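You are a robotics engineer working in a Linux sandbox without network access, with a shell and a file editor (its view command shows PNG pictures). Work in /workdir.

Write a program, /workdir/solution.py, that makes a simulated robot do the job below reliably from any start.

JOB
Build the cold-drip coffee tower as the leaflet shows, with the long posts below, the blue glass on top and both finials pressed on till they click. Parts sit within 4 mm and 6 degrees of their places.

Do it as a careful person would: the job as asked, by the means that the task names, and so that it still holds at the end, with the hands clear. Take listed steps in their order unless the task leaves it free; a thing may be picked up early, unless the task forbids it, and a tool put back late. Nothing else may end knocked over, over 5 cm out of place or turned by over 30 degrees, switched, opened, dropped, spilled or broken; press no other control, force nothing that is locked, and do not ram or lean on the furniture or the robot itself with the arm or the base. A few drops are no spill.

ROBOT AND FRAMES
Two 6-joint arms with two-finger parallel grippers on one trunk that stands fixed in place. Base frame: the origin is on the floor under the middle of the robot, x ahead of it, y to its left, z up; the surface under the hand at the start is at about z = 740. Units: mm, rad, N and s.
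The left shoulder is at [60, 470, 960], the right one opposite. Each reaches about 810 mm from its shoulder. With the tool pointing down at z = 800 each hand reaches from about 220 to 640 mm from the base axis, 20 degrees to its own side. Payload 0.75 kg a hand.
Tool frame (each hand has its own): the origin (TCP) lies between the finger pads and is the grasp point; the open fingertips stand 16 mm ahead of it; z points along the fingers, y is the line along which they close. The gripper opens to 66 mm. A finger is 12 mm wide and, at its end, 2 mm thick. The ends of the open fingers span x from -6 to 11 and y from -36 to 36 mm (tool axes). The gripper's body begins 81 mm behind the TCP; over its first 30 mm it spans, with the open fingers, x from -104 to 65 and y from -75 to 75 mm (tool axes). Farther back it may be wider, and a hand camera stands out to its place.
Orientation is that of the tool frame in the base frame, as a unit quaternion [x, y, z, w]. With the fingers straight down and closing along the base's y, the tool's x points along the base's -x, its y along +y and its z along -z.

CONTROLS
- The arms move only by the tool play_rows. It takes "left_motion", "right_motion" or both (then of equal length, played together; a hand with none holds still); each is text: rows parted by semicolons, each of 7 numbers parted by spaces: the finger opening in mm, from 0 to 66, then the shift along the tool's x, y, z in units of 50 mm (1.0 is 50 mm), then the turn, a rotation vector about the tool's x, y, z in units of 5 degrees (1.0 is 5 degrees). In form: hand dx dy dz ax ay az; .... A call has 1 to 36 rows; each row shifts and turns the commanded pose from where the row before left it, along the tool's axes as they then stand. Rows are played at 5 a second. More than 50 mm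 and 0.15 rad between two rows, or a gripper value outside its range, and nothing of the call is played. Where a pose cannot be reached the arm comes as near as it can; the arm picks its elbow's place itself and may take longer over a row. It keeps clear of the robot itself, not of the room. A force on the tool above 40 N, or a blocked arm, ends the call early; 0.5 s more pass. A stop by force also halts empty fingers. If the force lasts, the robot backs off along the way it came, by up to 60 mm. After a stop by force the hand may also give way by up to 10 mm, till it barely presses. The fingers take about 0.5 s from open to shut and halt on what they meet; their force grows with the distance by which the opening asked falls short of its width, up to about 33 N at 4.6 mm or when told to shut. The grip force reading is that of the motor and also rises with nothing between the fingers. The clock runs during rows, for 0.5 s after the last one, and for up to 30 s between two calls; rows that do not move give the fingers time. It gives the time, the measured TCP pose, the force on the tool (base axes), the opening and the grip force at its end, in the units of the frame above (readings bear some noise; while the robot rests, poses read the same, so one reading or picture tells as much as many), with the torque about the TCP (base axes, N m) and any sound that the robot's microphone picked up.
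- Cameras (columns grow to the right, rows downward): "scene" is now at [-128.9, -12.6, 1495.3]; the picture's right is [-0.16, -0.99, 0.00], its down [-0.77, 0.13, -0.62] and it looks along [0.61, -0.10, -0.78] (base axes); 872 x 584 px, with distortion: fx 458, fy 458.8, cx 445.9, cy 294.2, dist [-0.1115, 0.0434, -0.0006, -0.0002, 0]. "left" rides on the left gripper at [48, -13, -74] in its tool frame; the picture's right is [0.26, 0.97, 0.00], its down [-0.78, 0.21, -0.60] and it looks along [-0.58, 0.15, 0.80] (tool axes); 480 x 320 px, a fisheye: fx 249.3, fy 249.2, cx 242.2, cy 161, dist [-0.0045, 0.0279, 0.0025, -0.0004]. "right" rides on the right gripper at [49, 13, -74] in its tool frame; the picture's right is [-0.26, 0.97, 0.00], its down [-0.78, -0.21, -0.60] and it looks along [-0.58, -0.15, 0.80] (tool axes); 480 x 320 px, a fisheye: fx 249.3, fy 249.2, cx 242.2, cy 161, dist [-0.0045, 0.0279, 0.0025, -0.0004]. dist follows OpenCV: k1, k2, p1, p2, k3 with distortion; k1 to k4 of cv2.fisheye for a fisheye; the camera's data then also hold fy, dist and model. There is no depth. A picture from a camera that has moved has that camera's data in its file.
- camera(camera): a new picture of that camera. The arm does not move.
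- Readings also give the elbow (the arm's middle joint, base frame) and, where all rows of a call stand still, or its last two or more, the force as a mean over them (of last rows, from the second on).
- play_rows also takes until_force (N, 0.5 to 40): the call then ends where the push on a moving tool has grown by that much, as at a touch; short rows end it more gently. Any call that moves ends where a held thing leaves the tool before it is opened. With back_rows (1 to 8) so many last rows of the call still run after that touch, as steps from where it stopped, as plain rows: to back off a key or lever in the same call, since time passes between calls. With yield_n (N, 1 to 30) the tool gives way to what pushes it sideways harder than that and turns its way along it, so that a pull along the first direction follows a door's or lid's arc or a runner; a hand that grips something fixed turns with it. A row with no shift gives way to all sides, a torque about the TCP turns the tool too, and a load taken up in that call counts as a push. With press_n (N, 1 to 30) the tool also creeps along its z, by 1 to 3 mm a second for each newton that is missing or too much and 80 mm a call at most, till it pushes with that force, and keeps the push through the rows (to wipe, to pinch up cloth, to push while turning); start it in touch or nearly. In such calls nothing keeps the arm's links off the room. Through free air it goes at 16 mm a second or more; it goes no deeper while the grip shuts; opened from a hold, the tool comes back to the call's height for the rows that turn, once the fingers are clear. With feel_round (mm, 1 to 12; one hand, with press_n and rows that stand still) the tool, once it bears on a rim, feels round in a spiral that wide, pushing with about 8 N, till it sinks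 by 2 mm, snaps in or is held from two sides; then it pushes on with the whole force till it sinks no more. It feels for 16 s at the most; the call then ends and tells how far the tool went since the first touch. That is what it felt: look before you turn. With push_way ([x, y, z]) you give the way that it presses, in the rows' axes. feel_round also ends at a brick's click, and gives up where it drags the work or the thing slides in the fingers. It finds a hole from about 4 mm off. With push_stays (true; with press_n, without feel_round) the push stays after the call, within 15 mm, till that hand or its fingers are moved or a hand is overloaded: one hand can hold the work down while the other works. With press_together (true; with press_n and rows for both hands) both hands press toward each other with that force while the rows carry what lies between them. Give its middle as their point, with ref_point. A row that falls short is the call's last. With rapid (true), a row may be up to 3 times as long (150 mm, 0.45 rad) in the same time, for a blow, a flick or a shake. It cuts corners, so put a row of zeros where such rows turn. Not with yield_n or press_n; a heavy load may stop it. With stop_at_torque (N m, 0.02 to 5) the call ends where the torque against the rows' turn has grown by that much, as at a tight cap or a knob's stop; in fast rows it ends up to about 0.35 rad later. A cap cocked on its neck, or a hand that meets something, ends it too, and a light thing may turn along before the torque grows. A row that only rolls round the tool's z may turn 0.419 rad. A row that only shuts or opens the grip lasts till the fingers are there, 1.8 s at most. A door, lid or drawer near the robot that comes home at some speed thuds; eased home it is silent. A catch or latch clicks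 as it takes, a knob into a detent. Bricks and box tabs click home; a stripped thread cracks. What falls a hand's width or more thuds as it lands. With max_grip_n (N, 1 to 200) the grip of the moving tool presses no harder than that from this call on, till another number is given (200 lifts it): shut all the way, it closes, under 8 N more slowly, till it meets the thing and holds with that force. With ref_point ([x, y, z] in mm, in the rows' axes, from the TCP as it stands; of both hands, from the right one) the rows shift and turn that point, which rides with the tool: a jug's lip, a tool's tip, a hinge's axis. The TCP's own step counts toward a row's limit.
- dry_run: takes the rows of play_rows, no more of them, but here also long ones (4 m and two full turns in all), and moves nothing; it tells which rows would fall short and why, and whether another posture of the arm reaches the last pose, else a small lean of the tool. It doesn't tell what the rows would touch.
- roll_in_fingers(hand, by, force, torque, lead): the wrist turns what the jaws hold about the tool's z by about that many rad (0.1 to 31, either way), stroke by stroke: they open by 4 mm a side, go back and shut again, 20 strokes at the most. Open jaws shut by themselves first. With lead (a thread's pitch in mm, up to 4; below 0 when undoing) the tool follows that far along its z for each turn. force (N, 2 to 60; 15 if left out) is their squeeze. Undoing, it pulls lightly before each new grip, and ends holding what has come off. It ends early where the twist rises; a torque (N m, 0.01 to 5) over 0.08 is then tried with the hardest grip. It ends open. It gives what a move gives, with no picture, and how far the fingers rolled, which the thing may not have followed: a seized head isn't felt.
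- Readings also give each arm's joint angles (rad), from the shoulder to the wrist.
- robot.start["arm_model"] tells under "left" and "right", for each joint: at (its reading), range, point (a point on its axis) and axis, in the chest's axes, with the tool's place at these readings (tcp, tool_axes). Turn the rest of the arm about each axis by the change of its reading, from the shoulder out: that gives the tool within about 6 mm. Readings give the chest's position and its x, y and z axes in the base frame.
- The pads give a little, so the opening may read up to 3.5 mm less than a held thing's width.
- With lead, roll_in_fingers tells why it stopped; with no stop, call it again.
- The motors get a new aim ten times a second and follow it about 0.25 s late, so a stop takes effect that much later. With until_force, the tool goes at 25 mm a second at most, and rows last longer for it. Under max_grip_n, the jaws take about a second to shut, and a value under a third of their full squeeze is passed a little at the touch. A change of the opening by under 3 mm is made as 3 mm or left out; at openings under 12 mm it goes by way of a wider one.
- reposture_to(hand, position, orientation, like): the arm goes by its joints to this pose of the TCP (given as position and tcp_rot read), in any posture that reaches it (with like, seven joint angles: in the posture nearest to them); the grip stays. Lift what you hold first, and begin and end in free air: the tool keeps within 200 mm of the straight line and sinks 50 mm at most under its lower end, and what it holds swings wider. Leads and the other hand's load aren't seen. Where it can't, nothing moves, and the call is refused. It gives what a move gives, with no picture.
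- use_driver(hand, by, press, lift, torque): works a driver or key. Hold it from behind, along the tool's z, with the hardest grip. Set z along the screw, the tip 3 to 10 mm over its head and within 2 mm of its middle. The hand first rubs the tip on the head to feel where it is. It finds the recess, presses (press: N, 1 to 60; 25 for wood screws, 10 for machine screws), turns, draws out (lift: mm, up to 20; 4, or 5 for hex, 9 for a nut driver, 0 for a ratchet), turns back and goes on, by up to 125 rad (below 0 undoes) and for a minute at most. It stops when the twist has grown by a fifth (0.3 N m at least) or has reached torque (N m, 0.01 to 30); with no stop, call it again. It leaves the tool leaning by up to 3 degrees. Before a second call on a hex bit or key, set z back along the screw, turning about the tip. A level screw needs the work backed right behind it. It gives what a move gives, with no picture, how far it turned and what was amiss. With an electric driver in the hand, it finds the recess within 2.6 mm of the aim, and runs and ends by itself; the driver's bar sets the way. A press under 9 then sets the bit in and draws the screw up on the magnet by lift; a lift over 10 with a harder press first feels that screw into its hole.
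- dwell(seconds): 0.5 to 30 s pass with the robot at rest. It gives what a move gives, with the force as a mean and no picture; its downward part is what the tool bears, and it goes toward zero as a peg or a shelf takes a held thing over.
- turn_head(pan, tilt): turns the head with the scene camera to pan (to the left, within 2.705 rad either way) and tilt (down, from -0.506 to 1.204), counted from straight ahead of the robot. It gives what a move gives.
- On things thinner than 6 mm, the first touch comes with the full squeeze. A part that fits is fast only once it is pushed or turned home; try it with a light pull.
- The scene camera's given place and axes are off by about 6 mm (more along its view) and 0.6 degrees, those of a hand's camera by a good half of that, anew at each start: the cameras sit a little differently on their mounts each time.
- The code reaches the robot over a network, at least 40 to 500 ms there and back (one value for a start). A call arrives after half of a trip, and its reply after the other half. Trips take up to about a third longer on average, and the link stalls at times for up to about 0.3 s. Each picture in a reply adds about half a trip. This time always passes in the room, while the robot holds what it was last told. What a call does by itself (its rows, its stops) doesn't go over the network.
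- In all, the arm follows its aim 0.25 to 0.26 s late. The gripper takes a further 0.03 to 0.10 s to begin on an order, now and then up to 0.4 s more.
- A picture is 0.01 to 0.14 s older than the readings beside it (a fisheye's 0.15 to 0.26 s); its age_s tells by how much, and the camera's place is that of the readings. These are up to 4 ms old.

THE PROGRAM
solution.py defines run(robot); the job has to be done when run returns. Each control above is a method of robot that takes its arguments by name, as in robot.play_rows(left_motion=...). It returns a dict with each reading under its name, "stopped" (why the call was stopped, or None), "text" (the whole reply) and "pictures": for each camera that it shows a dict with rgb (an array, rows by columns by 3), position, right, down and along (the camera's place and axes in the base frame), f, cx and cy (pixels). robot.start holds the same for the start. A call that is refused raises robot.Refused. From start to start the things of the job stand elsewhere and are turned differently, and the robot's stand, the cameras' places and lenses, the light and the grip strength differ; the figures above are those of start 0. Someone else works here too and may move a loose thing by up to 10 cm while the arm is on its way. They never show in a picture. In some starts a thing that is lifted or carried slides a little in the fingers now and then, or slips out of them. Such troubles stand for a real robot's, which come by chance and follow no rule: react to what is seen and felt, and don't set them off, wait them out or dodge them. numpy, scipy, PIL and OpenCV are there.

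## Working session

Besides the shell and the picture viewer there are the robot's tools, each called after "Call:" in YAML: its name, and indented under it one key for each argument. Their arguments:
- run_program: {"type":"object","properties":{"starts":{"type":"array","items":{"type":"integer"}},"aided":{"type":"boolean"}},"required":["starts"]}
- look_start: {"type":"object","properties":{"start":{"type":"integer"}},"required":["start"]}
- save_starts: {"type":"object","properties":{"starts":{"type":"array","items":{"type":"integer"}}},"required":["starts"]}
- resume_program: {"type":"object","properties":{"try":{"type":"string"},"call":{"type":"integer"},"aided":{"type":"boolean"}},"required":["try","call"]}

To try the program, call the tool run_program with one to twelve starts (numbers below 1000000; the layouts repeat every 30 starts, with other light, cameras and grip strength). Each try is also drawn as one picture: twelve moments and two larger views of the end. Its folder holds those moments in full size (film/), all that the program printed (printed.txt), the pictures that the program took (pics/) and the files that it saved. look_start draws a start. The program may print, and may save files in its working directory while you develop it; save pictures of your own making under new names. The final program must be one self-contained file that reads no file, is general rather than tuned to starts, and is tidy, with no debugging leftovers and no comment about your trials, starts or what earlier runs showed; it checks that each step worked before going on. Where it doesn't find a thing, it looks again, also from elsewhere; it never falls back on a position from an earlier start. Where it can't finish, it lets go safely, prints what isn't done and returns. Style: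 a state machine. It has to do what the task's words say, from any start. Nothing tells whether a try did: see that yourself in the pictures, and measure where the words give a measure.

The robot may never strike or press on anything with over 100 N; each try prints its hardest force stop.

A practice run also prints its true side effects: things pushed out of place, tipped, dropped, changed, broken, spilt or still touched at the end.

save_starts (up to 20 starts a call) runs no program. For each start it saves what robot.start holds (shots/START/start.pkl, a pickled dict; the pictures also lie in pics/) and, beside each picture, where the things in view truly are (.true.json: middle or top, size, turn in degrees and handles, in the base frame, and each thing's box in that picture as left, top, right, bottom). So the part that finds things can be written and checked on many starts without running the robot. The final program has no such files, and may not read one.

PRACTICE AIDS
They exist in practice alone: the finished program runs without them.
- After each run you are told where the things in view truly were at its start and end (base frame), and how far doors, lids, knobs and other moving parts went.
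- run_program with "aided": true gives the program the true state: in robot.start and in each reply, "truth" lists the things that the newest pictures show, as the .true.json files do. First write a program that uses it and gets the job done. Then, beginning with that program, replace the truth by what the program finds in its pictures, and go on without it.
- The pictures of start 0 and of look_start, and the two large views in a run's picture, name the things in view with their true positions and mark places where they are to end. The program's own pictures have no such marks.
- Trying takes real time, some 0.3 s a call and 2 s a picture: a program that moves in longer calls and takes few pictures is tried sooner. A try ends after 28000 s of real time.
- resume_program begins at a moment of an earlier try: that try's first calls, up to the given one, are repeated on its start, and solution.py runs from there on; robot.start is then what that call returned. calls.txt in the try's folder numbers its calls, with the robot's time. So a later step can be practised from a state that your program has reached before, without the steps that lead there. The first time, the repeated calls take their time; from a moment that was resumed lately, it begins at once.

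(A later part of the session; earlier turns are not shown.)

```bash
cd /workdir && cat src/40_bodies.py src/28_palette.py
```

```text
# ---------------------------------------------------------------- what is believed about arms, cameras and parts

class Belief:
    """One Gaussian over the errors of the arms, the cameras and the parts' poses; each owns a slot of it."""

    def __init__(self):
        self.mean, self.cov = np.zeros(0), np.zeros((0, 0))

    def slot(self, sigmas):
        first = len(self.mean)
        self.mean = np.r_[self.mean, np.zeros(len(sigmas))]
        self.cov = block_diag(self.cov, np.diag(np.square(sigmas)))
        return slice(first, len(self.mean))

    def forget(self, slot):
        self.mean[slot] = self.cov[slot] = self.cov[:, slot] = 0

    def loosen(self, slot, sigmas, axes=None):
        root = np.diag(sigmas) if axes is None else axes * sigmas
        self.cov[slot, slot] += root @ root.T

    def columns(self, slot, block):
        matrix = np.zeros((6, len(self.mean)))
        matrix[:, slot] = block
        return matrix


class Part:
    """A part whose pose is kept relative to its carrier: another part, an arm, or nothing (the table)."""

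    def __init__(self, kind, belief):
        self.kind, self.shape, self.belief = kind, SHAPES[kind], belief
        self.slot = belief.slot(np.zeros(6))
        self.anchor = self.carrier = None

    @property
    def known(self):
        return self.anchor is not None and (self.carrier is None or self.carrier.known)

    @property
    def local(self):
        return self.anchor.nudged(self.belief.mean[self.slot])

    @property
    def pose(self):
        return self.carrier.pose * self.local if self.carrier else self.local

    def put(self, pose, sigmas, carrier=None):
        """Believes the part to be at this pose in the carrier's frame."""
        self.anchor, self.carrier = pose, carrier
        self.belief.forget(self.slot)
        self.loosen(sigmas)

    def loosen(self, sigmas):
        """Allows for a shift and turn along the carrier's axes; a held part turns about the pads."""
        pivot = PAD - self.local.p if isinstance(self.carrier, Arm) else np.zeros(3)
        self.belief.loosen(self.slot, sigmas, lever(pivot))

    def motion(self):
        """How the part moves with each number of the belief."""
        if not self.carrier:
            return self.belief.columns(self.slot, lever(self.pose.p))
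        return self.carrier.motion() + self.belief.columns(self.slot, lever(self.pose.p, self.carrier.pose.R))


class Finger:
    kind = "finger"

    def __init__(self, arm, side):
        self.arm, self.side, self.shape, self.slot = arm, side, FINGERS[side], None

    @property
    def pose(self):
        return self.arm.pose * Pose((0, self.side * self.arm.opening / 2 + self.arm.pad[1], 0))

    def motion(self):
        return self.arm.motion() + self.arm.belief.columns(self.arm.jaw, np.r_[self.arm.pose.R[:, 1], 0, 0, 0][:, None])


class HeadCamera:
    name = "scene"

    def __init__(self, belief):
        self.belief = belief
        self.slot = belief.slot([4, 4, 7, 0.008, 0.008, 0.008])
        self.given = self.white = None

    def register(self, view):
        self.given = view.given

    @property
    def pose(self):
        return self.given * Pose().nudged(self.belief.mean[self.slot])

    def motion(self):
        return self.belief.columns(self.slot, lever(self.pose.p, self.given.R))


class HandCamera:
    def __init__(self, arm, picture):
        self.arm, self.name, self.belief, self.slot = arm, arm.name, arm.belief, arm.slot
        self.mount = arm.ideal(arm.q)[0].inverse() * View(picture).given
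        self.error = self.belief.slot([3.2, 3.2, 3.2, 0.005, 0.005, 0.005])
        self.white = None

    def register(self, view):
        """Follows the joints' creep since the last reading, which the picture's own pose tells."""
        tool, points, axes = self.arm.ideal(self.arm.q)
        scale = np.array([1, 1, 1, 500, 500, 500])
        rates = np.c_[np.cross(axes, tool.p - points), axes].T * scale[:, None]
        twist = tool.twist_to(view.given * self.mount.inverse()) * scale
        self.arm.q = self.arm.q + np.linalg.solve(rates.T @ rates + 900 * np.eye(6), rates.T @ twist)

    @property
    def local(self):
        return self.mount.nudged(self.belief.mean[self.error])

    @property
    def pose(self):
        return self.arm.pose * self.local

    def motion(self):
        return self.arm.motion() + self.belief.columns(self.error, lever(self.pose.p, self.arm.pose.R))


PAD = np.array([2.5, 0.0, 6.0])       # middle of the pads in the tool frame
WIDE = 66.0
UPPER_ARM = np.array([59.55, 0.0, 300.0])
FOREARM, HAND = 300.0, 199.7
LIMITS = np.array([[-3.0, -1.75, 0.42, -3.0, -1.75, -3.0], [3.0, 1.2, 2.9, 3.0, 2.1, 3.0]])
SLOP = np.full(6, 0.0007)

# Balls that cover the hand (x, y, z, radius in the tool frame), and a finger from its pad outward.
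HAND_BALLS = np.array([(0, 0, -122, 38), (0, 0, -160, 36), (0, 0, -200, 44), (-87, 0, -122, 33), (-50, 0, -135, 24),
                       (55, 13, -84, 14), (38, 13, -92, 12)]
                      + [(x, y, -92, 20) for x in (-12, 19) for y in (-60, -30, 0, 30, 60)], float)
FINGER_BALLS = np.array([(3.4, 1, 11, 5), (2.5, 4, 1, 8.5), (1, 7, -12, 12.5), (6, 13, -30, 14), (-10, 10, -30, 12),
                         (15, 16, -50, 16), (-12, 15, -52, 18), (0, 18, -70, 22)], float)
LINK_RADII = np.array([50, 40, 38, 42, 55, 42, 36, 40, 46], float)


class Arm:
    """An arm's joints as read, and the model that tells where its hand truly is."""

    known = True

    def __init__(self, name, belief, start):
        self.name, self.belief = name, belief
        self.side = -1 if name == "left" else 1
        self.shoulder = np.array([60.0, -470.0 * self.side, 960.0])
        self.stand = belief.slot([2.5, 2.5, 2, 0.004, 0.004, 0.003])
        self.offsets = belief.slot([0.012, 0.009, 0.009, 0.035, 0.022, 0.03])
        self.slop = belief.slot(SLOP)
        self.slot = slice(self.stand.start, self.slop.stop)
        self.jaw = belief.slot([0.7])
        self.q = self.opening = self.squeeze = self.read_pose = None
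        self.read(start)
        self.fingers = [Finger(self, side) for side in (-1, 1)]
        self.camera = HandCamera(self, start["pictures"][name])
        self.held = None
        self.calibrated = False

    def read(self, reply):
        self.q = np.delete(np.array(reply[self.name + "_joint angles"], float), 2)
        self.opening = float(reply[self.name + "_gripper_width"])
        self.squeeze = float(reply[self.name + "_grip_force"])
        self.read_pose = Pose(reply[self.name + "_position"],
                              Rotation.from_quat(reply[self.name + "_tcp_rot"]).as_matrix())

    def ideal(self, q):
        """The tool's pose in a faultless arm, with a point on each joint's axis and that axis."""
        s = self.side
        upper = about_z(s * q[0]) @ about_y(q[1])
        fore = upper @ about_y(q[2])
        wrist = fore @ about_z(s * q[3]) @ about_y(q[4])
        elbow = self.shoulder + upper @ UPPER_ARM
        centre = elbow + FOREARM * fore[:, 2]
        return (Pose(centre + HAND * wrist[:, 2], wrist @ about_z(s * q[5])),
                np.array([self.shoulder, self.shoulder, elbow, centre, centre, centre]),
                np.array([s * UP, upper[:, 1], upper[:, 1], s * fore[:, 2], wrist[:, 1], s * wrist[:, 2]]))

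    def errors(self):
        mean = self.belief.mean
        stand = Pose(self.shoulder).nudged(mean[self.stand]) * Pose(-self.shoulder)
        return stand, mean[self.offsets] + mean[self.slop]

    def tool(self, q):
        stand, offsets = self.errors()
        return stand * self.ideal(q + offsets)[0]

    def joints(self, pose, near=None):
        """The readings at which the tool truly has this pose, or None if it is out of reach."""
        stand, offsets = self.errors()
        pose = stand.inverse() * pose
        x, y, z = pose.p - HAND * pose.R[:, 2] - self.shoulder
        far, upper = length((x, y, z)), length(UPPER_ARM)
        if not 50 < far < upper + FOREARM:
            return None
        crook, bearing = np.arctan2(UPPER_ARM[0], UPPER_ARM[2]), np.arctan2(y, x)
        lift = np.arctan2(np.hypot(x, y), z) - np.arccos((far ** 2 + upper ** 2 - FOREARM ** 2) / (2 * far * upper))
        bend = np.arccos((far ** 2 - upper ** 2 - FOREARM ** 2) / (2 * upper * FOREARM))
        m = (about_z(bearing) @ about_y(lift + bend)).T @ pose.R
        wrist = np.array([self.side * np.arctan2(m[1, 2], m[0, 2]), np.arccos(np.clip(m[2, 2], -1, 1)),
                          self.side * np.arctan2(m[2, 1], -m[2, 0])])
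        if abs(wrap(wrist[0] - (0 if near is None else near[3]))) > np.pi / 2:
            wrist = wrap(wrist * (1, -1, 1) + (np.pi, 0, np.pi))
        q = np.r_[self.side * bearing, lift - crook, bend + crook, wrist] - offsets
        return q if (LIMITS[0] < q).all() and (q < LIMITS[1]).all() else None

    @property
    def pose(self):
        return self.tool(self.q)

    @property
    def pad(self):
        return PAD + (0, self.belief.mean[self.jaw][0], 0)

    def bearing(self, point):
        return float(np.arctan2(point[1] - self.shoulder[1], point[0] - self.shoulder[0]))

    def motion(self):
        _, points, axes = self.ideal(self.q + self.errors()[1])
        turns = np.c_[np.cross(points, axes), axes].T
        return self.belief.columns(self.slot, np.c_[lever(self.shoulder), turns, turns])

    def balls(self, q, opening):
        """Balls (x, y, z, radius) that cover the links, then the hand, then the fingers."""
        stand, offsets = self.errors()
        tool, points, _ = self.ideal(q + offsets)
        links = np.vstack([np.linspace(points[1], points[2], 5), np.linspace(points[2], points[3], 6)[1:-1]])
        local = np.vstack([HAND_BALLS * (1, self.side, 1, 1)]
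                          + [(FINGER_BALLS + (0, opening / 2, 0, 0)) * (1, side, 1, 1) for side in (-1, 1)])
        return np.c_[stand.out(np.vstack([links, tool.out(local[:, :3])])), np.r_[LINK_RADII, local[:, 3]]]

# Colour clusters of each stuff: share, mean and the lower triangle of the covariance's root.
PALETTE = (
    (TOP, 0.89, (0.019, -0.001, -0.003), (0.071, -0.001, 0.012, -0.003, 0.002, 0.014)),
    (TOP, 0.11, (-0.206, 0.004, 0.006), (0.133, -0.003, 0.016, -0.006, 0.010, 0.019)),
    (IRON, 0.10, (-1.410, -0.058, -0.037), (0.313, 0.023, 0.067, 0.012, 0.053, 0.049)),
    (IRON, 0.90, (-0.830, -0.047, -0.073), (0.109, 0.002, 0.021, 0.002, 0.005, 0.020)),
    (BRASS, 0.29, (-1.435, 0.397, 1.846), (0.133, -0.021, 0.025, -0.233, -0.038, 0.193)),
    (BRASS, 0.39, (-0.931, 0.218, 1.142), (0.210, -0.025, 0.023, -0.252, 0.142, 0.218)),
    (BRASS, 0.32, (-0.793, 0.210, 1.347), (0.328, -0.027, 0.024, -0.447, 0.059, 0.127)),
    (WALNUT, 0.45, (-1.589, 0.428, 0.789), (0.233, -0.031, 0.032, -0.151, 0.067, 0.168)),
    (WALNUT, 0.55, (-1.135, 0.324, 0.330), (0.207, -0.030, 0.048, -0.055, 0.071, 0.065)),
    (BEECH, 0.83, (-0.652, 0.231, 0.458), (0.143, -0.014, 0.022, -0.056, 0.037, 0.044)),
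    (BEECH, 0.17, (-1.018, 0.279, 0.657), (0.196, -0.022, 0.028, -0.095, 0.083, 0.083)),
    (AMBER, 0.28, (-0.681, 0.233, 0.192), (0.195, -0.066, 0.037, -0.071, 0.041, 0.036)),
    (AMBER, 0.51, (-1.013, 0.388, 0.506), (0.115, -0.029, 0.035, -0.081, 0.055, 0.092)),
    (AMBER, 0.20, (-1.262, 0.447, 1.369), (0.234, -0.036, 0.046, -0.444, -0.098, 0.206)),
    (BLUE, 0.20, (-0.659, -0.246, -0.121), (0.073, 0.017, 0.062, 0.003, 0.048, 0.038)),
    (BLUE, 0.80, (-0.563, -0.267, -0.192), (0.126, 0.050, 0.056, 0.027, 0.018, 0.024)),
    (CLEAR, 0.45, (-0.245, -0.104, -0.019), (0.091, 0.011, 0.020, -0.001, 0.003, 0.016)),
    (CLEAR, 0.55, (-0.319, -0.130, -0.028), (0.071, 0.002, 0.020, -0.002, 0.003, 0.019)),
    (BLACK, 0.72, (-1.730, 0.003, 0.061), (0.295, -0.008, 0.074, -0.032, 0.071, 0.072)),
    (BLACK, 0.28, (-2.390, 0.050, 0.253), (0.412, 0.005, 0.113, 0.078, 0.117, 0.157)),
    (STEEL, 0.83, (-0.318, -0.019, -0.029), (0.116, 0.000, 0.014, -0.001, 0.005, 0.019)),
    (STEEL, 0.17, (-0.565, -0.022, -0.028), (0.173, 0.002, 0.016, -0.003, 0.006, 0.021)),
)
```

```bash
cd /workdir && cat src/45_world.py
```

```text
# ---------------------------------------------------------------- seeing

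FEW_POINTS = 12      # with fewer outline points in view, a picture tells nothing about a body
TABLE_AREA = (185, -640), (790, 480)
AGREES = 0.42        # share of a body's outline that has to be found for the body to count as seen


def on_table(shift, turn_angle=0.0):
    return np.array([shift, shift, 0, 0, 0, turn_angle])


def anyhow(shift, turn_angle):
    return np.array([shift] * 3 + [turn_angle] * 3)


def table_grid(xs, ys):
    return np.stack(np.meshgrid(xs, ys, [TABLE]), -1)[:, :, 0]


def standing(kind):
    """The poses in which a part may stand at the table's origin."""
    count, sweep = {"base": (18, np.pi), "bridge": (24, np.pi), "board": (48, 2 * np.pi)}.get(kind, (1, 0))
    return [Pose(TABLE * UP, about_z(sweep * k / count)) for k in range(count)]


class World:
    """The arms, cameras and parts, and the fitting of their models to pictures."""

    def __init__(self, start):
        self.belief = Belief()
        self.random = np.random.default_rng(0)
        self.arms = [Arm(name, self.belief, start) for name in ("left", "right")]
        self.head = HeadCamera(self.belief)
        self.parts = [Part(kind, self.belief) for kind in (
            "base", "board", "long post", "long post", "short post", "short post", "bridge", "bridge", "blue glass",
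            "carafe", "amber glass", "lid", "finial", "finial", "filter")]
        self.base, self.board = self.parts[:2]
        for part, x in zip(self.parts[2:6], PEGS):
            part.put(Pose((x, 0, RACK)), np.array([0.3, 0.3, 0.1, 0.008, 0.008, 0]), self.board)
        self.floor = TABLE + 170                  # until the parts are known, keep above them all
        self.backdrop = np.array([[2000.0, 0, 0]])
        self.bare_table = None

    def read(self, reply, moved):
        for arm in self.arms:
            arm.read(reply)
        self.belief.forget(moved.slop)
        self.belief.loosen(moved.slop, SLOP)
        self.belief.loosen(moved.offsets, 0.2 * SLOP)

    def other(self, arm):
        return self.arms[arm is self.arms[0]]

    def bodies(self):
        return [part for part in self.parts if part.known] + [finger for arm in self.arms for finger in arm.fingers]

    def screens(self, camera):
        """Balls that stand for whatever of the arms may hide things from this camera."""
        count = len(LINK_RADII)
        return np.vstack([arm.balls(arm.q, arm.opening)[:count + len(HAND_BALLS) * (arm.camera is not camera)]
                          for arm in self.arms])

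    def open_view(self, camera, picture):
        view = View(picture)
        camera.register(view)
        view.pose = camera.pose
        eye, table = view.pose.p, table_grid(np.arange(240, 720, 12.0), np.arange(-500, 400, 12.0)).reshape(-1, 3)
        table = table[view.shows(view.pixels(table)) & ~screened(eye, table, self.screens(camera))]
        covered = np.isfinite(cast_all([(body.shape, body.pose) for body in self.bodies()], eye, unit(table - eye))[0])
        view.balance(table[~covered], np.array([225.0, 222.0, 215.0]) if camera.white is None else camera.white)
        camera.white = view.white
        return view

    def outlines(self, view, camera, wanted, step=3.0):
        bodies = self.bodies()
        view.pose = camera.pose
        return Outlines(view, [(body.shape, body.pose) for body in bodies],
                        [bodies.index(body) for body in wanted], self.screens(camera), step)

    def jump(self, view, camera, wanted, slot):
        """Moves one slot of the belief, within its spread, to where the wanted bodies match the colours best."""
        values, vectors = np.linalg.eigh(self.belief.cov[slot, slot])
        root = vectors * np.sqrt(np.maximum(values, 0))
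        lines, bodies, own = self.outlines(view, camera, wanted, 4.0), self.bodies(), camera.motion()
        if len(lines.owner) < FEW_POINTS:
            return
        chosen = np.arange(0, len(lines.owner), 1 + len(lines.owner) // 250)
        motions = {number: (bodies[number].motion() - own)[:, slot] @ root for number in set(lines.owner)}
        rates = np.array([lines.rates[i] @ motions[lines.owner[i]] for i in chosen])
        sizes, vectors = np.linalg.eigh(np.einsum("pik,pil->kl", rates, rates) / len(chosen))
        sizes = np.sqrt(np.maximum(sizes, 1e-9))
        if sizes.max() < 1.5:
            return
        rates, best, spread = rates @ vectors, np.zeros(len(sizes)), 1.3 * sizes.max()
        for count in (1500, 500, 300, 200, 200):
            tries = best + self.random.normal(size=(count, len(sizes))) * np.minimum(1.3, spread / sizes) * (sizes > 0.7)
            tries[0] = best
            score = lines.match(view, chosen, (rates @ tries.T).transpose(2, 0, 1), min(spread / 2, 8))
            best = tries[(score - 0.004 * (tries ** 2).sum(1)).argmax()]
            if spread < 1.5:
                break
            spread /= 2.8
        self.belief.mean[slot] += root @ vectors @ best

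    def evidence(self, view, camera, wanted, reach):
        """What the edges near the outlines say about the belief, and for each body in view the share found."""
        lines, bodies, own = self.outlines(view, camera, wanted), self.bodies(), camera.motion()
        offsets, quality = lines.search(view, reach)
        size = len(self.belief.mean)
        information, pull, shares = np.zeros((size, size)), np.zeros(size), {}
        for number in np.unique(lines.owner):
            body, mine = bodies[number], lines.owner == number
            if mine.sum() < FEW_POINTS:
                continue
            miss, trust, slack = offsets[mine], lines.trust[mine], lines.slack[mine].mean()
            shares[body] = np.average((np.abs(miss) < 0.45 * reach + 0.1 + slack) & (quality[mine] > 0.2), weights=trust)
            middle = lines.world[mine].mean(0)
            rates = np.c_[np.einsum("pi,pik->pk", lines.normal[mine], lines.rates[mine]) @ lever(middle), 1 + 0 * miss]
            scale = 0.3 * (reach + slack)
            weights = trust * quality[mine] / (1 + (miss / scale) ** 2) / scale ** 2 * 0.5
            shift = 0.5 * body.shape.vague + 0.12 * length(middle - view.pose.p) / view.focal[0]
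            fault = np.square(np.r_[anyhow(shift, 0.1 * shift / 30), 0.3 + 0.5 * slack])
            local = rates.T @ (rates * weights[:, None])
            damping = np.linalg.inv(np.eye(7) + local * fault)
            motion = lever(-middle) @ (body.motion() - own)
            information += motion.T @ (damping @ local)[:6, :6] @ motion
            pull += motion.T @ (damping @ rates.T @ (weights * miss))[:6]
        return information, pull, shares

    def fit(self, view, camera, wanted=None):
        """Updates the belief from a view; tells for each body in it the share of its outline that was found."""
        belief = self.belief
        if wanted is None:
            wanted = [body for body in self.bodies() if body.slot or body.arm.calibrated or body.arm.camera is camera]
        prior, cov, shares = belief.mean.copy(), belief.cov, {}
        own = [finger for finger in wanted if finger.kind == "finger" and finger.arm.camera is camera]
        if own:
            self.jump(view, camera, own, camera.error)
        self.jump(view, camera, [body for body in wanted if body not in own and body.slot], camera.slot)
        for body in wanted:
            if body.slot and self.spread(body, view) > 1.2:
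                self.jump(view, camera, self.group(body), body.slot)
        for reach, least in ((4.5, 0.3), (3, 0.35), (2, AGREES), (2, AGREES)):
            information, pull, found = self.evidence(view, camera, wanted, reach)
            shares.update(found)
            if min(found.values(), default=1) < least:
                wanted = [body for body in wanted if found.get(body, 1) >= least]
                information, pull, _ = self.evidence(view, camera, wanted, reach)
            cov = np.linalg.solve(np.eye(len(prior)) + belief.cov @ information, belief.cov)
            belief.mean = prior + cov @ (pull + information @ (belief.mean - prior))
        belief.cov = (cov + cov.T) / 2
        view.pose = camera.pose
        return shares

    def spread(self, part, view):
        """Roughly how many pixels the part may be off by its own uncertainty."""
        sigmas = np.sqrt(np.abs(np.diag(self.belief.cov)[part.slot]))
        return ((sigmas[:3].max() + sigmas[3:].max() * part.shape.reach) * view.focal[0]
                / length(part.pose.out(part.shape.middle) - view.pose.p))

    def group(self, part):
        """The part and those that stand on it."""
        return [part] + [rider for rider in self.parts if rider.carrier is part]

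    def likely_places(self, part, view, camera, rests):
        """Poses on the table where the picture has the part's colours in a patch of its size, the best first."""
        (x0, y0), (x1, y1) = TABLE_AREA
        shape, group = part.shape, self.group(part)
        step = 3.0 if shape.reach < 45 else 5.0
        spots = table_grid(np.arange(x0, x1, step), np.arange(y0, y1, step)).reshape(-1, 3) - TABLE * UP
        colours = view.odds[..., sorted({stuff for member in group for stuff in member.shape.stuffs})].sum(-1)
        middles = spots + rests[0].out(shape.middle)
        pixels = view.pixels(middles)
        size = shape.reach * view.focal[0] / (1.3 * (view.pose.p[2] - TABLE))
        near, around = (view.sample(cv2.blur(colours, (int(k * size) | 1,) * 2), pixels) for k in (1.2, 4))
        keep = np.flatnonzero(view.shows(pixels, -10) & (near > 0.1))
        keep = keep[~screened(view.pose.p, middles[keep] + 10 * UP, self.screens(camera) * (1, 1, 1, 0.8))]
        if not len(keep):
            return
        skin = np.vstack([shape.skin] + [rider.local.out(rider.shape.skin) for rider in group[1:]])
        spots, probes, scores = spots[keep], skin[self.random.choice(len(skin), 60)], []
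        for rest in rests:
            pixels = view.pixels(spots[:, None] + rest.out(probes))
            scores.append(np.where(view.shows(pixels), view.sample(colours, pixels), 0.3).mean(1) - around[keep])
        scores = np.array(scores)
        taken = [other.pose.out(other.shape.skin) for other in self.parts if other.known and other not in group]
        taken = cKDTree(np.vstack(taken + [np.zeros((1, 3))]))
        while scores.max() > 0.2:
            r, s = np.unravel_index(scores.argmax(), scores.shape)
            pose = rests[r].shifted(spots[s])
            alike = [np.trace(rest.R.T @ pose.R) > 2.5 for rest in rests]
            scores[np.ix_(alike, np.linalg.norm(spots - spots[s], axis=1) < 0.3 * shape.reach + 8)] = 0
            if (taken.query(pose.out(probes), distance_upper_bound=4)[0] < 4).mean() < 0.08:
                yield pose

    def find(self, part, view, camera, rests):
        """Searches a view for the part in one of the resting poses; on success the belief holds it there."""
        belief, best, group = self.belief, (0.6, None), self.group(part)
        before = belief.mean.copy(), belief.cov.copy(), part.anchor, part.carrier
        for _, pose in zip(range(8), self.likely_places(part, view, camera, rests)):
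            part.put(pose, on_table(5, 0.1 * (len(rests) > 1)))
            shares = self.fit(view, camera, group)
            share = np.mean(list(shares.values())) if part in shares else 0
            if share > best[0]:
                best = share, part.pose
            belief.mean, belief.cov, part.anchor, part.carrier = before[0].copy(), before[1].copy(), *before[2:]
            if share > 0.85:
                break
        view.pose = camera.pose
        if best[1] is not None:
            part.put(best[1], on_table(5, 0.05 * (len(rests) > 1)))
        return best[1] is not None

    def map_table(self, view):
        """Finds from the head's view where the table is bare, and where the leaflet and the wall begin."""
        grid = table_grid(np.arange(180, 1000, 5.0), np.arange(-750, 600, 5.0))
        points, eye = grid.reshape(-1, 3), view.pose.p
        pixels = view.pixels(points)
        parts = [(part.shape, part.pose) for part in self.parts if part.known]
        covered = np.isfinite(cast_all(parts, eye, unit(points - eye))[0]) | screened(eye, points, self.screens(self.head))
        grey = cv2.GaussianBlur(view.rgb.mean(2), (0, 0), 0.8)
        printed = cv2.dilate(1 - grey / np.maximum(cv2.morphologyEx(grey, cv2.MORPH_CLOSE, np.ones((9, 9))), 1), None)
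        plain = (view.sample(view.odds[..., TOP] + view.odds[..., STEEL], pixels) > 0.5) & (view.sample(printed, pixels) < 0.08)
        covered, plain, shown = (a.reshape(grid.shape[:2]).astype(np.uint8) for a in (covered, plain, view.shows(pixels)))
        covered = cv2.dilate(covered, np.ones((7, 7)))
        strange = cv2.morphologyEx((1 - plain) & (1 - covered) & shown, cv2.MORPH_CLOSE, np.ones((17, 17)))
        strange = cv2.morphologyEx(strange, cv2.MORPH_OPEN, np.ones((17, 17)))
        foot = grid[(strange > cv2.erode(strange, np.ones((3, 3)))) & (grid[..., 0] > 480) & (grid[..., 1] > -640)
                    & (grid[..., 1] < 300)][::2]
        self.backdrop = np.vstack([self.backdrop] + [foot + (0.4 * z - 5, 0, z) for z in range(0, 280, 12)])
        bare = cv2.erode((plain | covered) & shown & (1 - strange), np.ones((7, 7)), borderValue=0) > 0
        self.bare_table = grid[::2, ::2][(bare & (grid[..., 0] > 255) & (grid[..., 0] < 640) & (np.abs(grid[..., 1]) < 500))[::2, ::2]]
        self.floor = TABLE
```

```bash
cd /workdir && cat src/50_plan.py
```

```text
# ---------------------------------------------------------------- planning

DEGREE = np.pi / 180
RELAY = 5.0          # what an extra stop on the table counts for, in units of strain
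APPROACH = 55.0      # how far from a part the hand first stops to look
HOVER = 22.0         # how far above the first possible touch a carried part first stops
SIGHT = unit(np.array([-0.40, -0.08, 0.91]))      # where the right hand's camera sees past the open fingers


Stance = namedtuple("Stance", "cost spin postures")
Outlook = namedtuple("Outlook", "gone added")             # parts that will have left, and points that will be taken
Plan = namedtuple("Plan", "cost part arm hold stop")      # stop: a resting place on the way, or None


class Style:
    """How a kind of part is handled.

    height and width tell where the pads take it, opening how wide they come; entry is how far above
    its seat it may first touch, and play how far to the side it may then be off.
    """

    def __init__(self, height, width, opening, entry, play, pitch=20, slant=0, mass=0.03):
        self.height, self.width, self.opening, self.entry, self.play = height, width, opening, entry, play
        self.pitch, self.slant, self.mass = pitch * DEGREE, slant * DEGREE, mass


STYLES = {
    "carafe": Style(38, 60, WIDE, 7, 1.5, pitch=30, slant=50, mass=0.12),
    "long post": Style(88, 19, 36, PIN, 0.9, pitch=30),
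    "short post": Style(56, 19, 36, TENON - BRIDGE, 0.9, pitch=30),
    "bridge": Style(12.5, 28, 44, TENON, 0.9, pitch=15),
    "amber glass": Style(46, 55, WIDE, FOOT, 1.2, pitch=30, slant=50, mass=0.12),
    "blue glass": Style(60, 58, WIDE, FOOT, 1.2, pitch=30, slant=50, mass=0.12),
    "filter": Style(62, 13, 32, 56, 1.5),
    "finial": Style(18, 21, 40, TENON - BRIDGE, 0.8),
    "lid": Style(26, 17, 36, 8, 1.0),
}


class Hold:
    """A way to hold a part: the tool's pose in the part's frame, and how much it is to be avoided."""

    def __init__(self, style, point, yaw, pitch, width=None, cost=0.0):
        axes = heading(yaw, pitch)
        self.tool = Pose(np.asarray(point) - axes @ PAD, axes)
        self.width = width or style.width
        self.opening = min(WIDE, style.opening - style.width + self.width)
        self.cost = cost + ((pitch - style.pitch) / 0.55) ** 2
        self.back = -axes.T @ heading(yaw, max(pitch, style.slant))[:, 2]

    def beside(self, tool, back=0.0, rise=0.0):
        """The tool's pose drawn back along its way of approach, and raised."""
        return tool.shifted(back * tool.R @ self.back + rise * UP)


def holds_of(kind):
    style = STYLES[kind]
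    if kind != "bridge":
        return [Hold(style, (0, 0, style.height), 0, pitch) for pitch in np.r_[0:50:10, 45:86:5] * DEGREE]
    holds = []
    for pitch in np.arange(0, 46, 15) * DEGREE:
        for flip in (0, np.pi):
            holds.append(Hold(style, (50, 0, style.height), flip, pitch))
            for angle in np.array([50, 90, 130]) * DEGREE:
                point = 29.7 * np.cos(angle), 29.7 * np.sin(angle), style.height
                holds.append(Hold(style, point, angle + flip + np.pi / 2, pitch, 11.8, 1.5 + 3 * pitch))
    return holds


HOLDS = {kind: holds_of(kind) for kind in STYLES}


def spins_of(kind):
    """The turns about its own axis that leave a part looking the same."""
    return [Pose(R=about_z(a)) for a in np.arange(0, 360, 180 if kind == "bridge" else 12) * DEGREE]


def lift_of(part):
    """How far a part is raised straight up when it is taken."""
    return 25.0 if part.carrier is None else 42.0


def strain(q):
    """How awkward a posture is: wrist rolled far, elbow nearly straight or wrist nearly straight."""
    return ((q[3] / 1.1) ** 2 + (q[5] / 1.7) ** 2 + (max(0, 1.0 - q[2]) / 0.3) ** 2
            + (max(0, 0.45 - abs(q[4])) / 0.2) ** 2 + 0.5 * (q[4] < 0) + (max(0, q[1] - 1.1) / 0.07) ** 2)


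def span(a, b):
    """Roughly how many millimetres the hand travels between two postures."""
    return np.linalg.norm((np.asarray(b) - a) * (600, 600, 450, 200, 220, 100), axis=-1)


def grow_way(start, goal, free, random):
    """Grows a tree of free steps from either end until they meet; gives the way without its detours, or None."""
    trees = [[(start, None)], [(goal, None)]]
    for attempt in range(700):
        target = start + random.random() * (goal - start) + random.normal(size=6) * (0.3, 0.35, 0.35, 0.3, 0.3, 0.3)
        target, tips = np.clip(target - (0, 0.25, 0, 0, 0, 0), *LIMITS), []
        for tree, steps in zip(trees[::1 - 2 * (attempt % 2)], (2, 99)):
            node = tree[span(target, [q for q, _ in tree]).argmin()]
            for _ in range(steps):
                far = span(node[0], target)
                q = node[0] + (target - node[0]) * min(1, 45 / max(far, 1))
                if far < 1 or not free(node[0], q):
                    break
                node = q, node
                tree.append(node)
            tips.append(node)
            target = node[0]
        if span(tips[0][0], tips[1][0]) < 1:
            halves = [[], []]
            for half, node in zip(halves, tips[::1 - 2 * (attempt % 2)]):
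                while node:
                    half.append(node[0])
                    node = node[1]
            rest, way = halves[0][::-1][1:] + halves[1][1:], [start]
            while rest:
                index = next((i for i in range(len(rest) - 1, 0, -1) if free(way[-1], rest[i])), 0)
                way, rest = way + [rest[index]], rest[index + 1:]
            return way
    return None


class Room:
    """The free space around one arm as things stand."""

    def __init__(self, world, arm, touched=None, other=None, outlook=None):
        """touched: a part that the fingers may touch; other: balls of the other arm, if not where it is now."""
        self.arm = arm
        outlook = outlook or Outlook([], np.zeros((0, 3)))
        skins = {part: part.pose.out(part.shape.skin) for part in world.parts
                 if part.known and part is not arm.held and part not in outlook.gone}
        fixed = [world.backdrop, outlook.added]
        self.things = cKDTree(np.vstack(fixed + list(skins.values())))
        self.untouched = cKDTree(np.vstack(fixed + [skin for part, skin in skins.items() if part is not touched]))
        partner = world.other(arm)
        self.other = partner.balls(partner.q, partner.opening) if other is None else other
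        self.floor = world.floor
        self.load = np.zeros((0, 3))
        if arm.held:
            skin = arm.held.shape.skin
            self.load = arm.held.local.out(skin[::1 + len(skin) // 60])

    def clearance(self, q, opening, loaded=False):
        """By how much the nearest piece of the arm, and of its load if asked, is farther from harm than it must be."""
        balls = self.arm.balls(q, opening)
        links, hand = len(LINK_RADII), len(LINK_RADII) + len(HAND_BALLS)
        if loaded and len(self.load):
            balls = np.vstack([balls, np.c_[self.arm.tool(q).out(self.load), np.full(len(self.load), 3)]])
        centres, radii = balls[:, :3], balls[:, 3]
        x, y, z = centres.T
        gaps = np.r_[self.things.query(centres[:hand], distance_upper_bound=130)[0] - 8,
                     self.untouched.query(centres[hand:], distance_upper_bound=100)[0] - 2]
        ground = np.where(y > 570, TABLE + 180, np.where(y < -670, TABLE + 100, self.floor))
        gaps[3:] = np.minimum(gaps, z - ground - 6 * (np.arange(len(z)) < hand))[3:]
        gaps = np.minimum(gaps, np.hypot(np.maximum(x - DECK_FRONT, 0), np.maximum(z - DECK_TOP, 0)) - 10)
        column = np.hypot(np.hypot(x - 60, np.abs(y) - 470), np.maximum(z - 950, 0)) - 85
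        gaps[links:] = np.minimum(gaps, column)[links:]
        for others, first in ((self.other, 0), (balls[:3], links)):
            apart = np.linalg.norm(centres[first:, None] - others[:, :3], axis=2) - others[:, 3]
            gaps[first:] = np.minimum(gaps[first:], apart.min(1, initial=999) - 15)
        return float((gaps - radii).min())

    def raised(self, q, rise):
        """The posture with the hand higher, and drawn in as far as the reach demands."""
        pose = self.arm.tool(q)
        inward = unit((self.arm.shoulder - pose.p) * (1, 1, 0))
        for draw in (0, 0.3, 0.6, 1):
            result = self.arm.joints(pose.shifted(rise * (UP + draw * inward)), q)
            if result is not None and result[2] > min(q[2], 0.7):
                return result
        return q

    def route(self, goal, opening, random):
        """Postures by which to reach the goal, or None; near either end the margin may be as small as it is there."""
        start = self.arm.q
        ends = [(q, self.clearance(q, opening, True)) for q in (start, goal)]

        def free(a, b):
            for t in sorted(np.linspace(0, 1, 2 + int(span(a, b) / (8 + margin)))[1:], key=lambda t: abs(t - 0.6)):
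                q = a + t * (b - a)
                if self.clearance(q, opening, True) < min(margin, *(gap - 2 + 0.15 * span(q, end) for end, gap in ends)):
                    return False
            return True

        for margin in (20, 12, 6):
            for first, last in sorted(product((0, 50, 110, 190), repeat=2), key=sum):
                way = [start, self.raised(start, first), self.raised(goal, last), goal]
                if all(free(a, b) for a, b in zip(way, way[1:])):
                    return way[1:]
            way = grow_way(start, goal, free, random)
            if way:
                return way[1:]
        return None

    def stance(self, pose, kind, hold, tool, offsets):
        """The best turn of a part about its axis for the tool to be at it, and at each (back, rise) from there.

        tool is the tool's pose in the part's frame. Returns a Stance, or None.
        """
        options = []
        for spin in spins_of(kind):
            q = self.arm.joints(pose * spin * tool)
            if q is not None and abs(q[3]) < 1.45:
                options.append((strain(q), spin, q))
        best = None
        for cost, spin, q in sorted(options, key=lambda option: option[0]):
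            if best and cost > best.cost:
                break
            postures = [q] + [self.arm.joints(hold.beside(pose * spin * tool, *offset), q) for offset in offsets]
            if any(p is None or p[4] * q[4] < 0 or abs(p[4]) < 0.15 or abs(p[3]) > 1.55 for p in postures):
                continue
            gaps = [self.clearance(p, hold.opening) for p in postures]
            cost = max(map(strain, postures)) + (max(0, 20 - min(gaps[1:])) / 14) ** 2
            if min(gaps) > -0.5 and (not best or cost < best.cost):
                best = Stance(cost, spin, postures)
        return best


class Planner:
    """Chooses arms, holds, resting places and viewpoints."""

    def __init__(self, world):
        self.world = world

    def room(self, arm, part, outlook=None):
        """The room of an arm that handles a part, supposing that the other arm makes way."""
        return Room(self.world, arm, part, np.zeros((0, 4)), outlook)

    def taking(self, room, part, hold):
        return room.stance(part.pose, part.kind, hold, hold.tool, ((APPROACH, 0), (25, 0), (0, lift_of(part))))

    def setting(self, room, part, hold, place, entry, tool=None):
        return room.stance(place, part.kind, hold, tool or hold.tool, ((0, entry + HOVER), (25, 0), (APPROACH, 0)))

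    def costs(self, part, stance_of, outlook=None):
        """For each arm and hold that has a stance its cost, the cheapest first."""
        rooms = [self.room(arm, part, outlook) for arm in self.world.arms]
        found = [((room.arm, hold), stance.cost + hold.cost / 2) for room in rooms for hold in HOLDS[part.kind]
                 if (stance := stance_of(room, hold))]
        return dict(sorted(found, key=lambda entry: entry[1]))

    def takings(self, part, outlook=None):
        return self.costs(part, lambda room, hold: self.taking(room, part, hold), outlook)

    def settings(self, part, seat, outlook=None):
        return self.costs(part, lambda room, hold: self.setting(room, part, hold, seat, STYLES[part.kind].entry), outlook)

    def transfer(self, part, takings, settings):
        """The cheapest way to bring a part to a seat, or None.

        Where no hold suits both ends, the part is first set down on the table, to be taken anew.
        """
        plans = [Plan(takings[key] + settings[key], part, *key, None) for key in takings if key in settings]
        if min((plan.cost for plan in plans), default=99) > RELAY + min(settings.values(), default=0):
            plans.append(self.shunt(part, takings, settings))
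        return min(filter(None, plans), key=lambda plan: plan.cost, default=None)

    def shunt(self, part, takings, settings, outlook=None):
        """The best way to set a part down where it can then be taken for its seat, or None."""
        if not takings or not settings:
            return None
        plans = []
        rooms = [{arm: self.room(arm, part, when) for arm in self.world.arms} for when in (None, outlook)]
        for spot in self.resting_places(part, next(iter(takings))[0], next(iter(settings))[0]):
            ends = []
            for table, room in zip((takings, settings), rooms):
                options = ((table[arm, hold] + hold.cost / 2 + found.cost, arm, hold) for arm, hold in table
                           if (found := self.setting(room[arm], part, hold, spot, 0)))
                ends.append(min(islice(options, 3), key=lambda end: end[0], default=None))
            if all(ends):
                plans.append(Plan(RELAY + 0.5 * ends[0][0] + ends[1][0], part, *ends[0][1:], spot))
        return min(plans, key=lambda plan: plan.cost, default=None)

    def resting_places(self, part, giver, taker):
        """A few free places on the table that suit both arms."""
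        world = self.world
        others = cKDTree(np.vstack([world.backdrop] + [other.pose.out(other.shape.skin) for other in world.parts
                                                       if other.known and other is not part])[:, :2])
        footprint = part.shape.skin[:: 1 + len(part.shape.skin) // 40] * (1, 1, 0)
        places = []
        for yaw in np.arange(0, 180, 45 if part.kind == "bridge" else 180) * DEGREE:
            points = world.bare_table[:, None] + footprint @ about_z(yaw).T
            gaps = others.query(points[..., :2])[0].min(1)
            overhang = cKDTree(world.bare_table).query(points)[0].max(1)
            costs = (np.maximum(0, 85 - gaps) / 25) ** 2 + 99 * ((gaps < 28) | (overhang > 25))
            for arm in (giver, taker):
                costs += ((np.linalg.norm((world.bare_table - arm.shoulder)[:, :2], axis=1) - 500) / 120) ** 2
            for _ in range(2 if part.kind == "bridge" else 5):
                best = costs.argmin()
                if costs[best] < 99:
                    places.append(Pose(world.bare_table[best], about_z(yaw)))
                costs[np.linalg.norm(world.bare_table - world.bare_table[best], axis=1) < 60] = 99
        return places

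    def viewpoints(self, room, points, distance, pitch, across=None, margin=20):
        """Postures from which the arm's camera sees the points, the best first; across is another line of sight."""
        arm, middle, options = room.arm, np.mean(points, 0), []
        for swing in np.arange(-75, 76, 15) * DEGREE:
            for lean in np.arange(-20, 61, 10) * DEGREE:
                axes = heading(arm.bearing(middle) + swing, lean)
                sight = axes @ (SIGHT * (1, arm.side, 1))
                for far in distance * np.array([1, 1.25, 1.55, 2, 2.6]):
                    q = arm.joints(Pose(middle - far * sight - axes @ arm.camera.mount.p, axes))
                    if q is not None and abs(q[3]) < 1.45:
                        cost = 0.4 * strain(q) + ((lean - pitch) / 0.35) ** 2 + 3 * (far / distance - 1)
                        if across is not None:
                            cost += 4 * (unit(sight[:2]) @ unit(across[:2])) ** 2
                        options.append((cost, q, middle - far * sight))
        found = []
        things = [(part.shape, part.pose) for part in self.world.parts if part.known and not part.carrier in self.world.arms]
        for cost, q, eye in sorted(options, key=lambda option: option[0]):
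            if len(found) >= 5 and cost > min(c for c, _ in found) or len(found) > 40:
                break
            if room.clearance(q, WIDE) > margin:
                far = np.linalg.norm(points - eye, axis=1)
                hidden = screened(eye, points, room.other) | (cast_all(things, eye, unit(points - eye))[0] < far - 25)
                found.append((cost + 10 * hidden.mean(), q))
        return [q for _, q in sorted(found, key=lambda option: option[0])]
```

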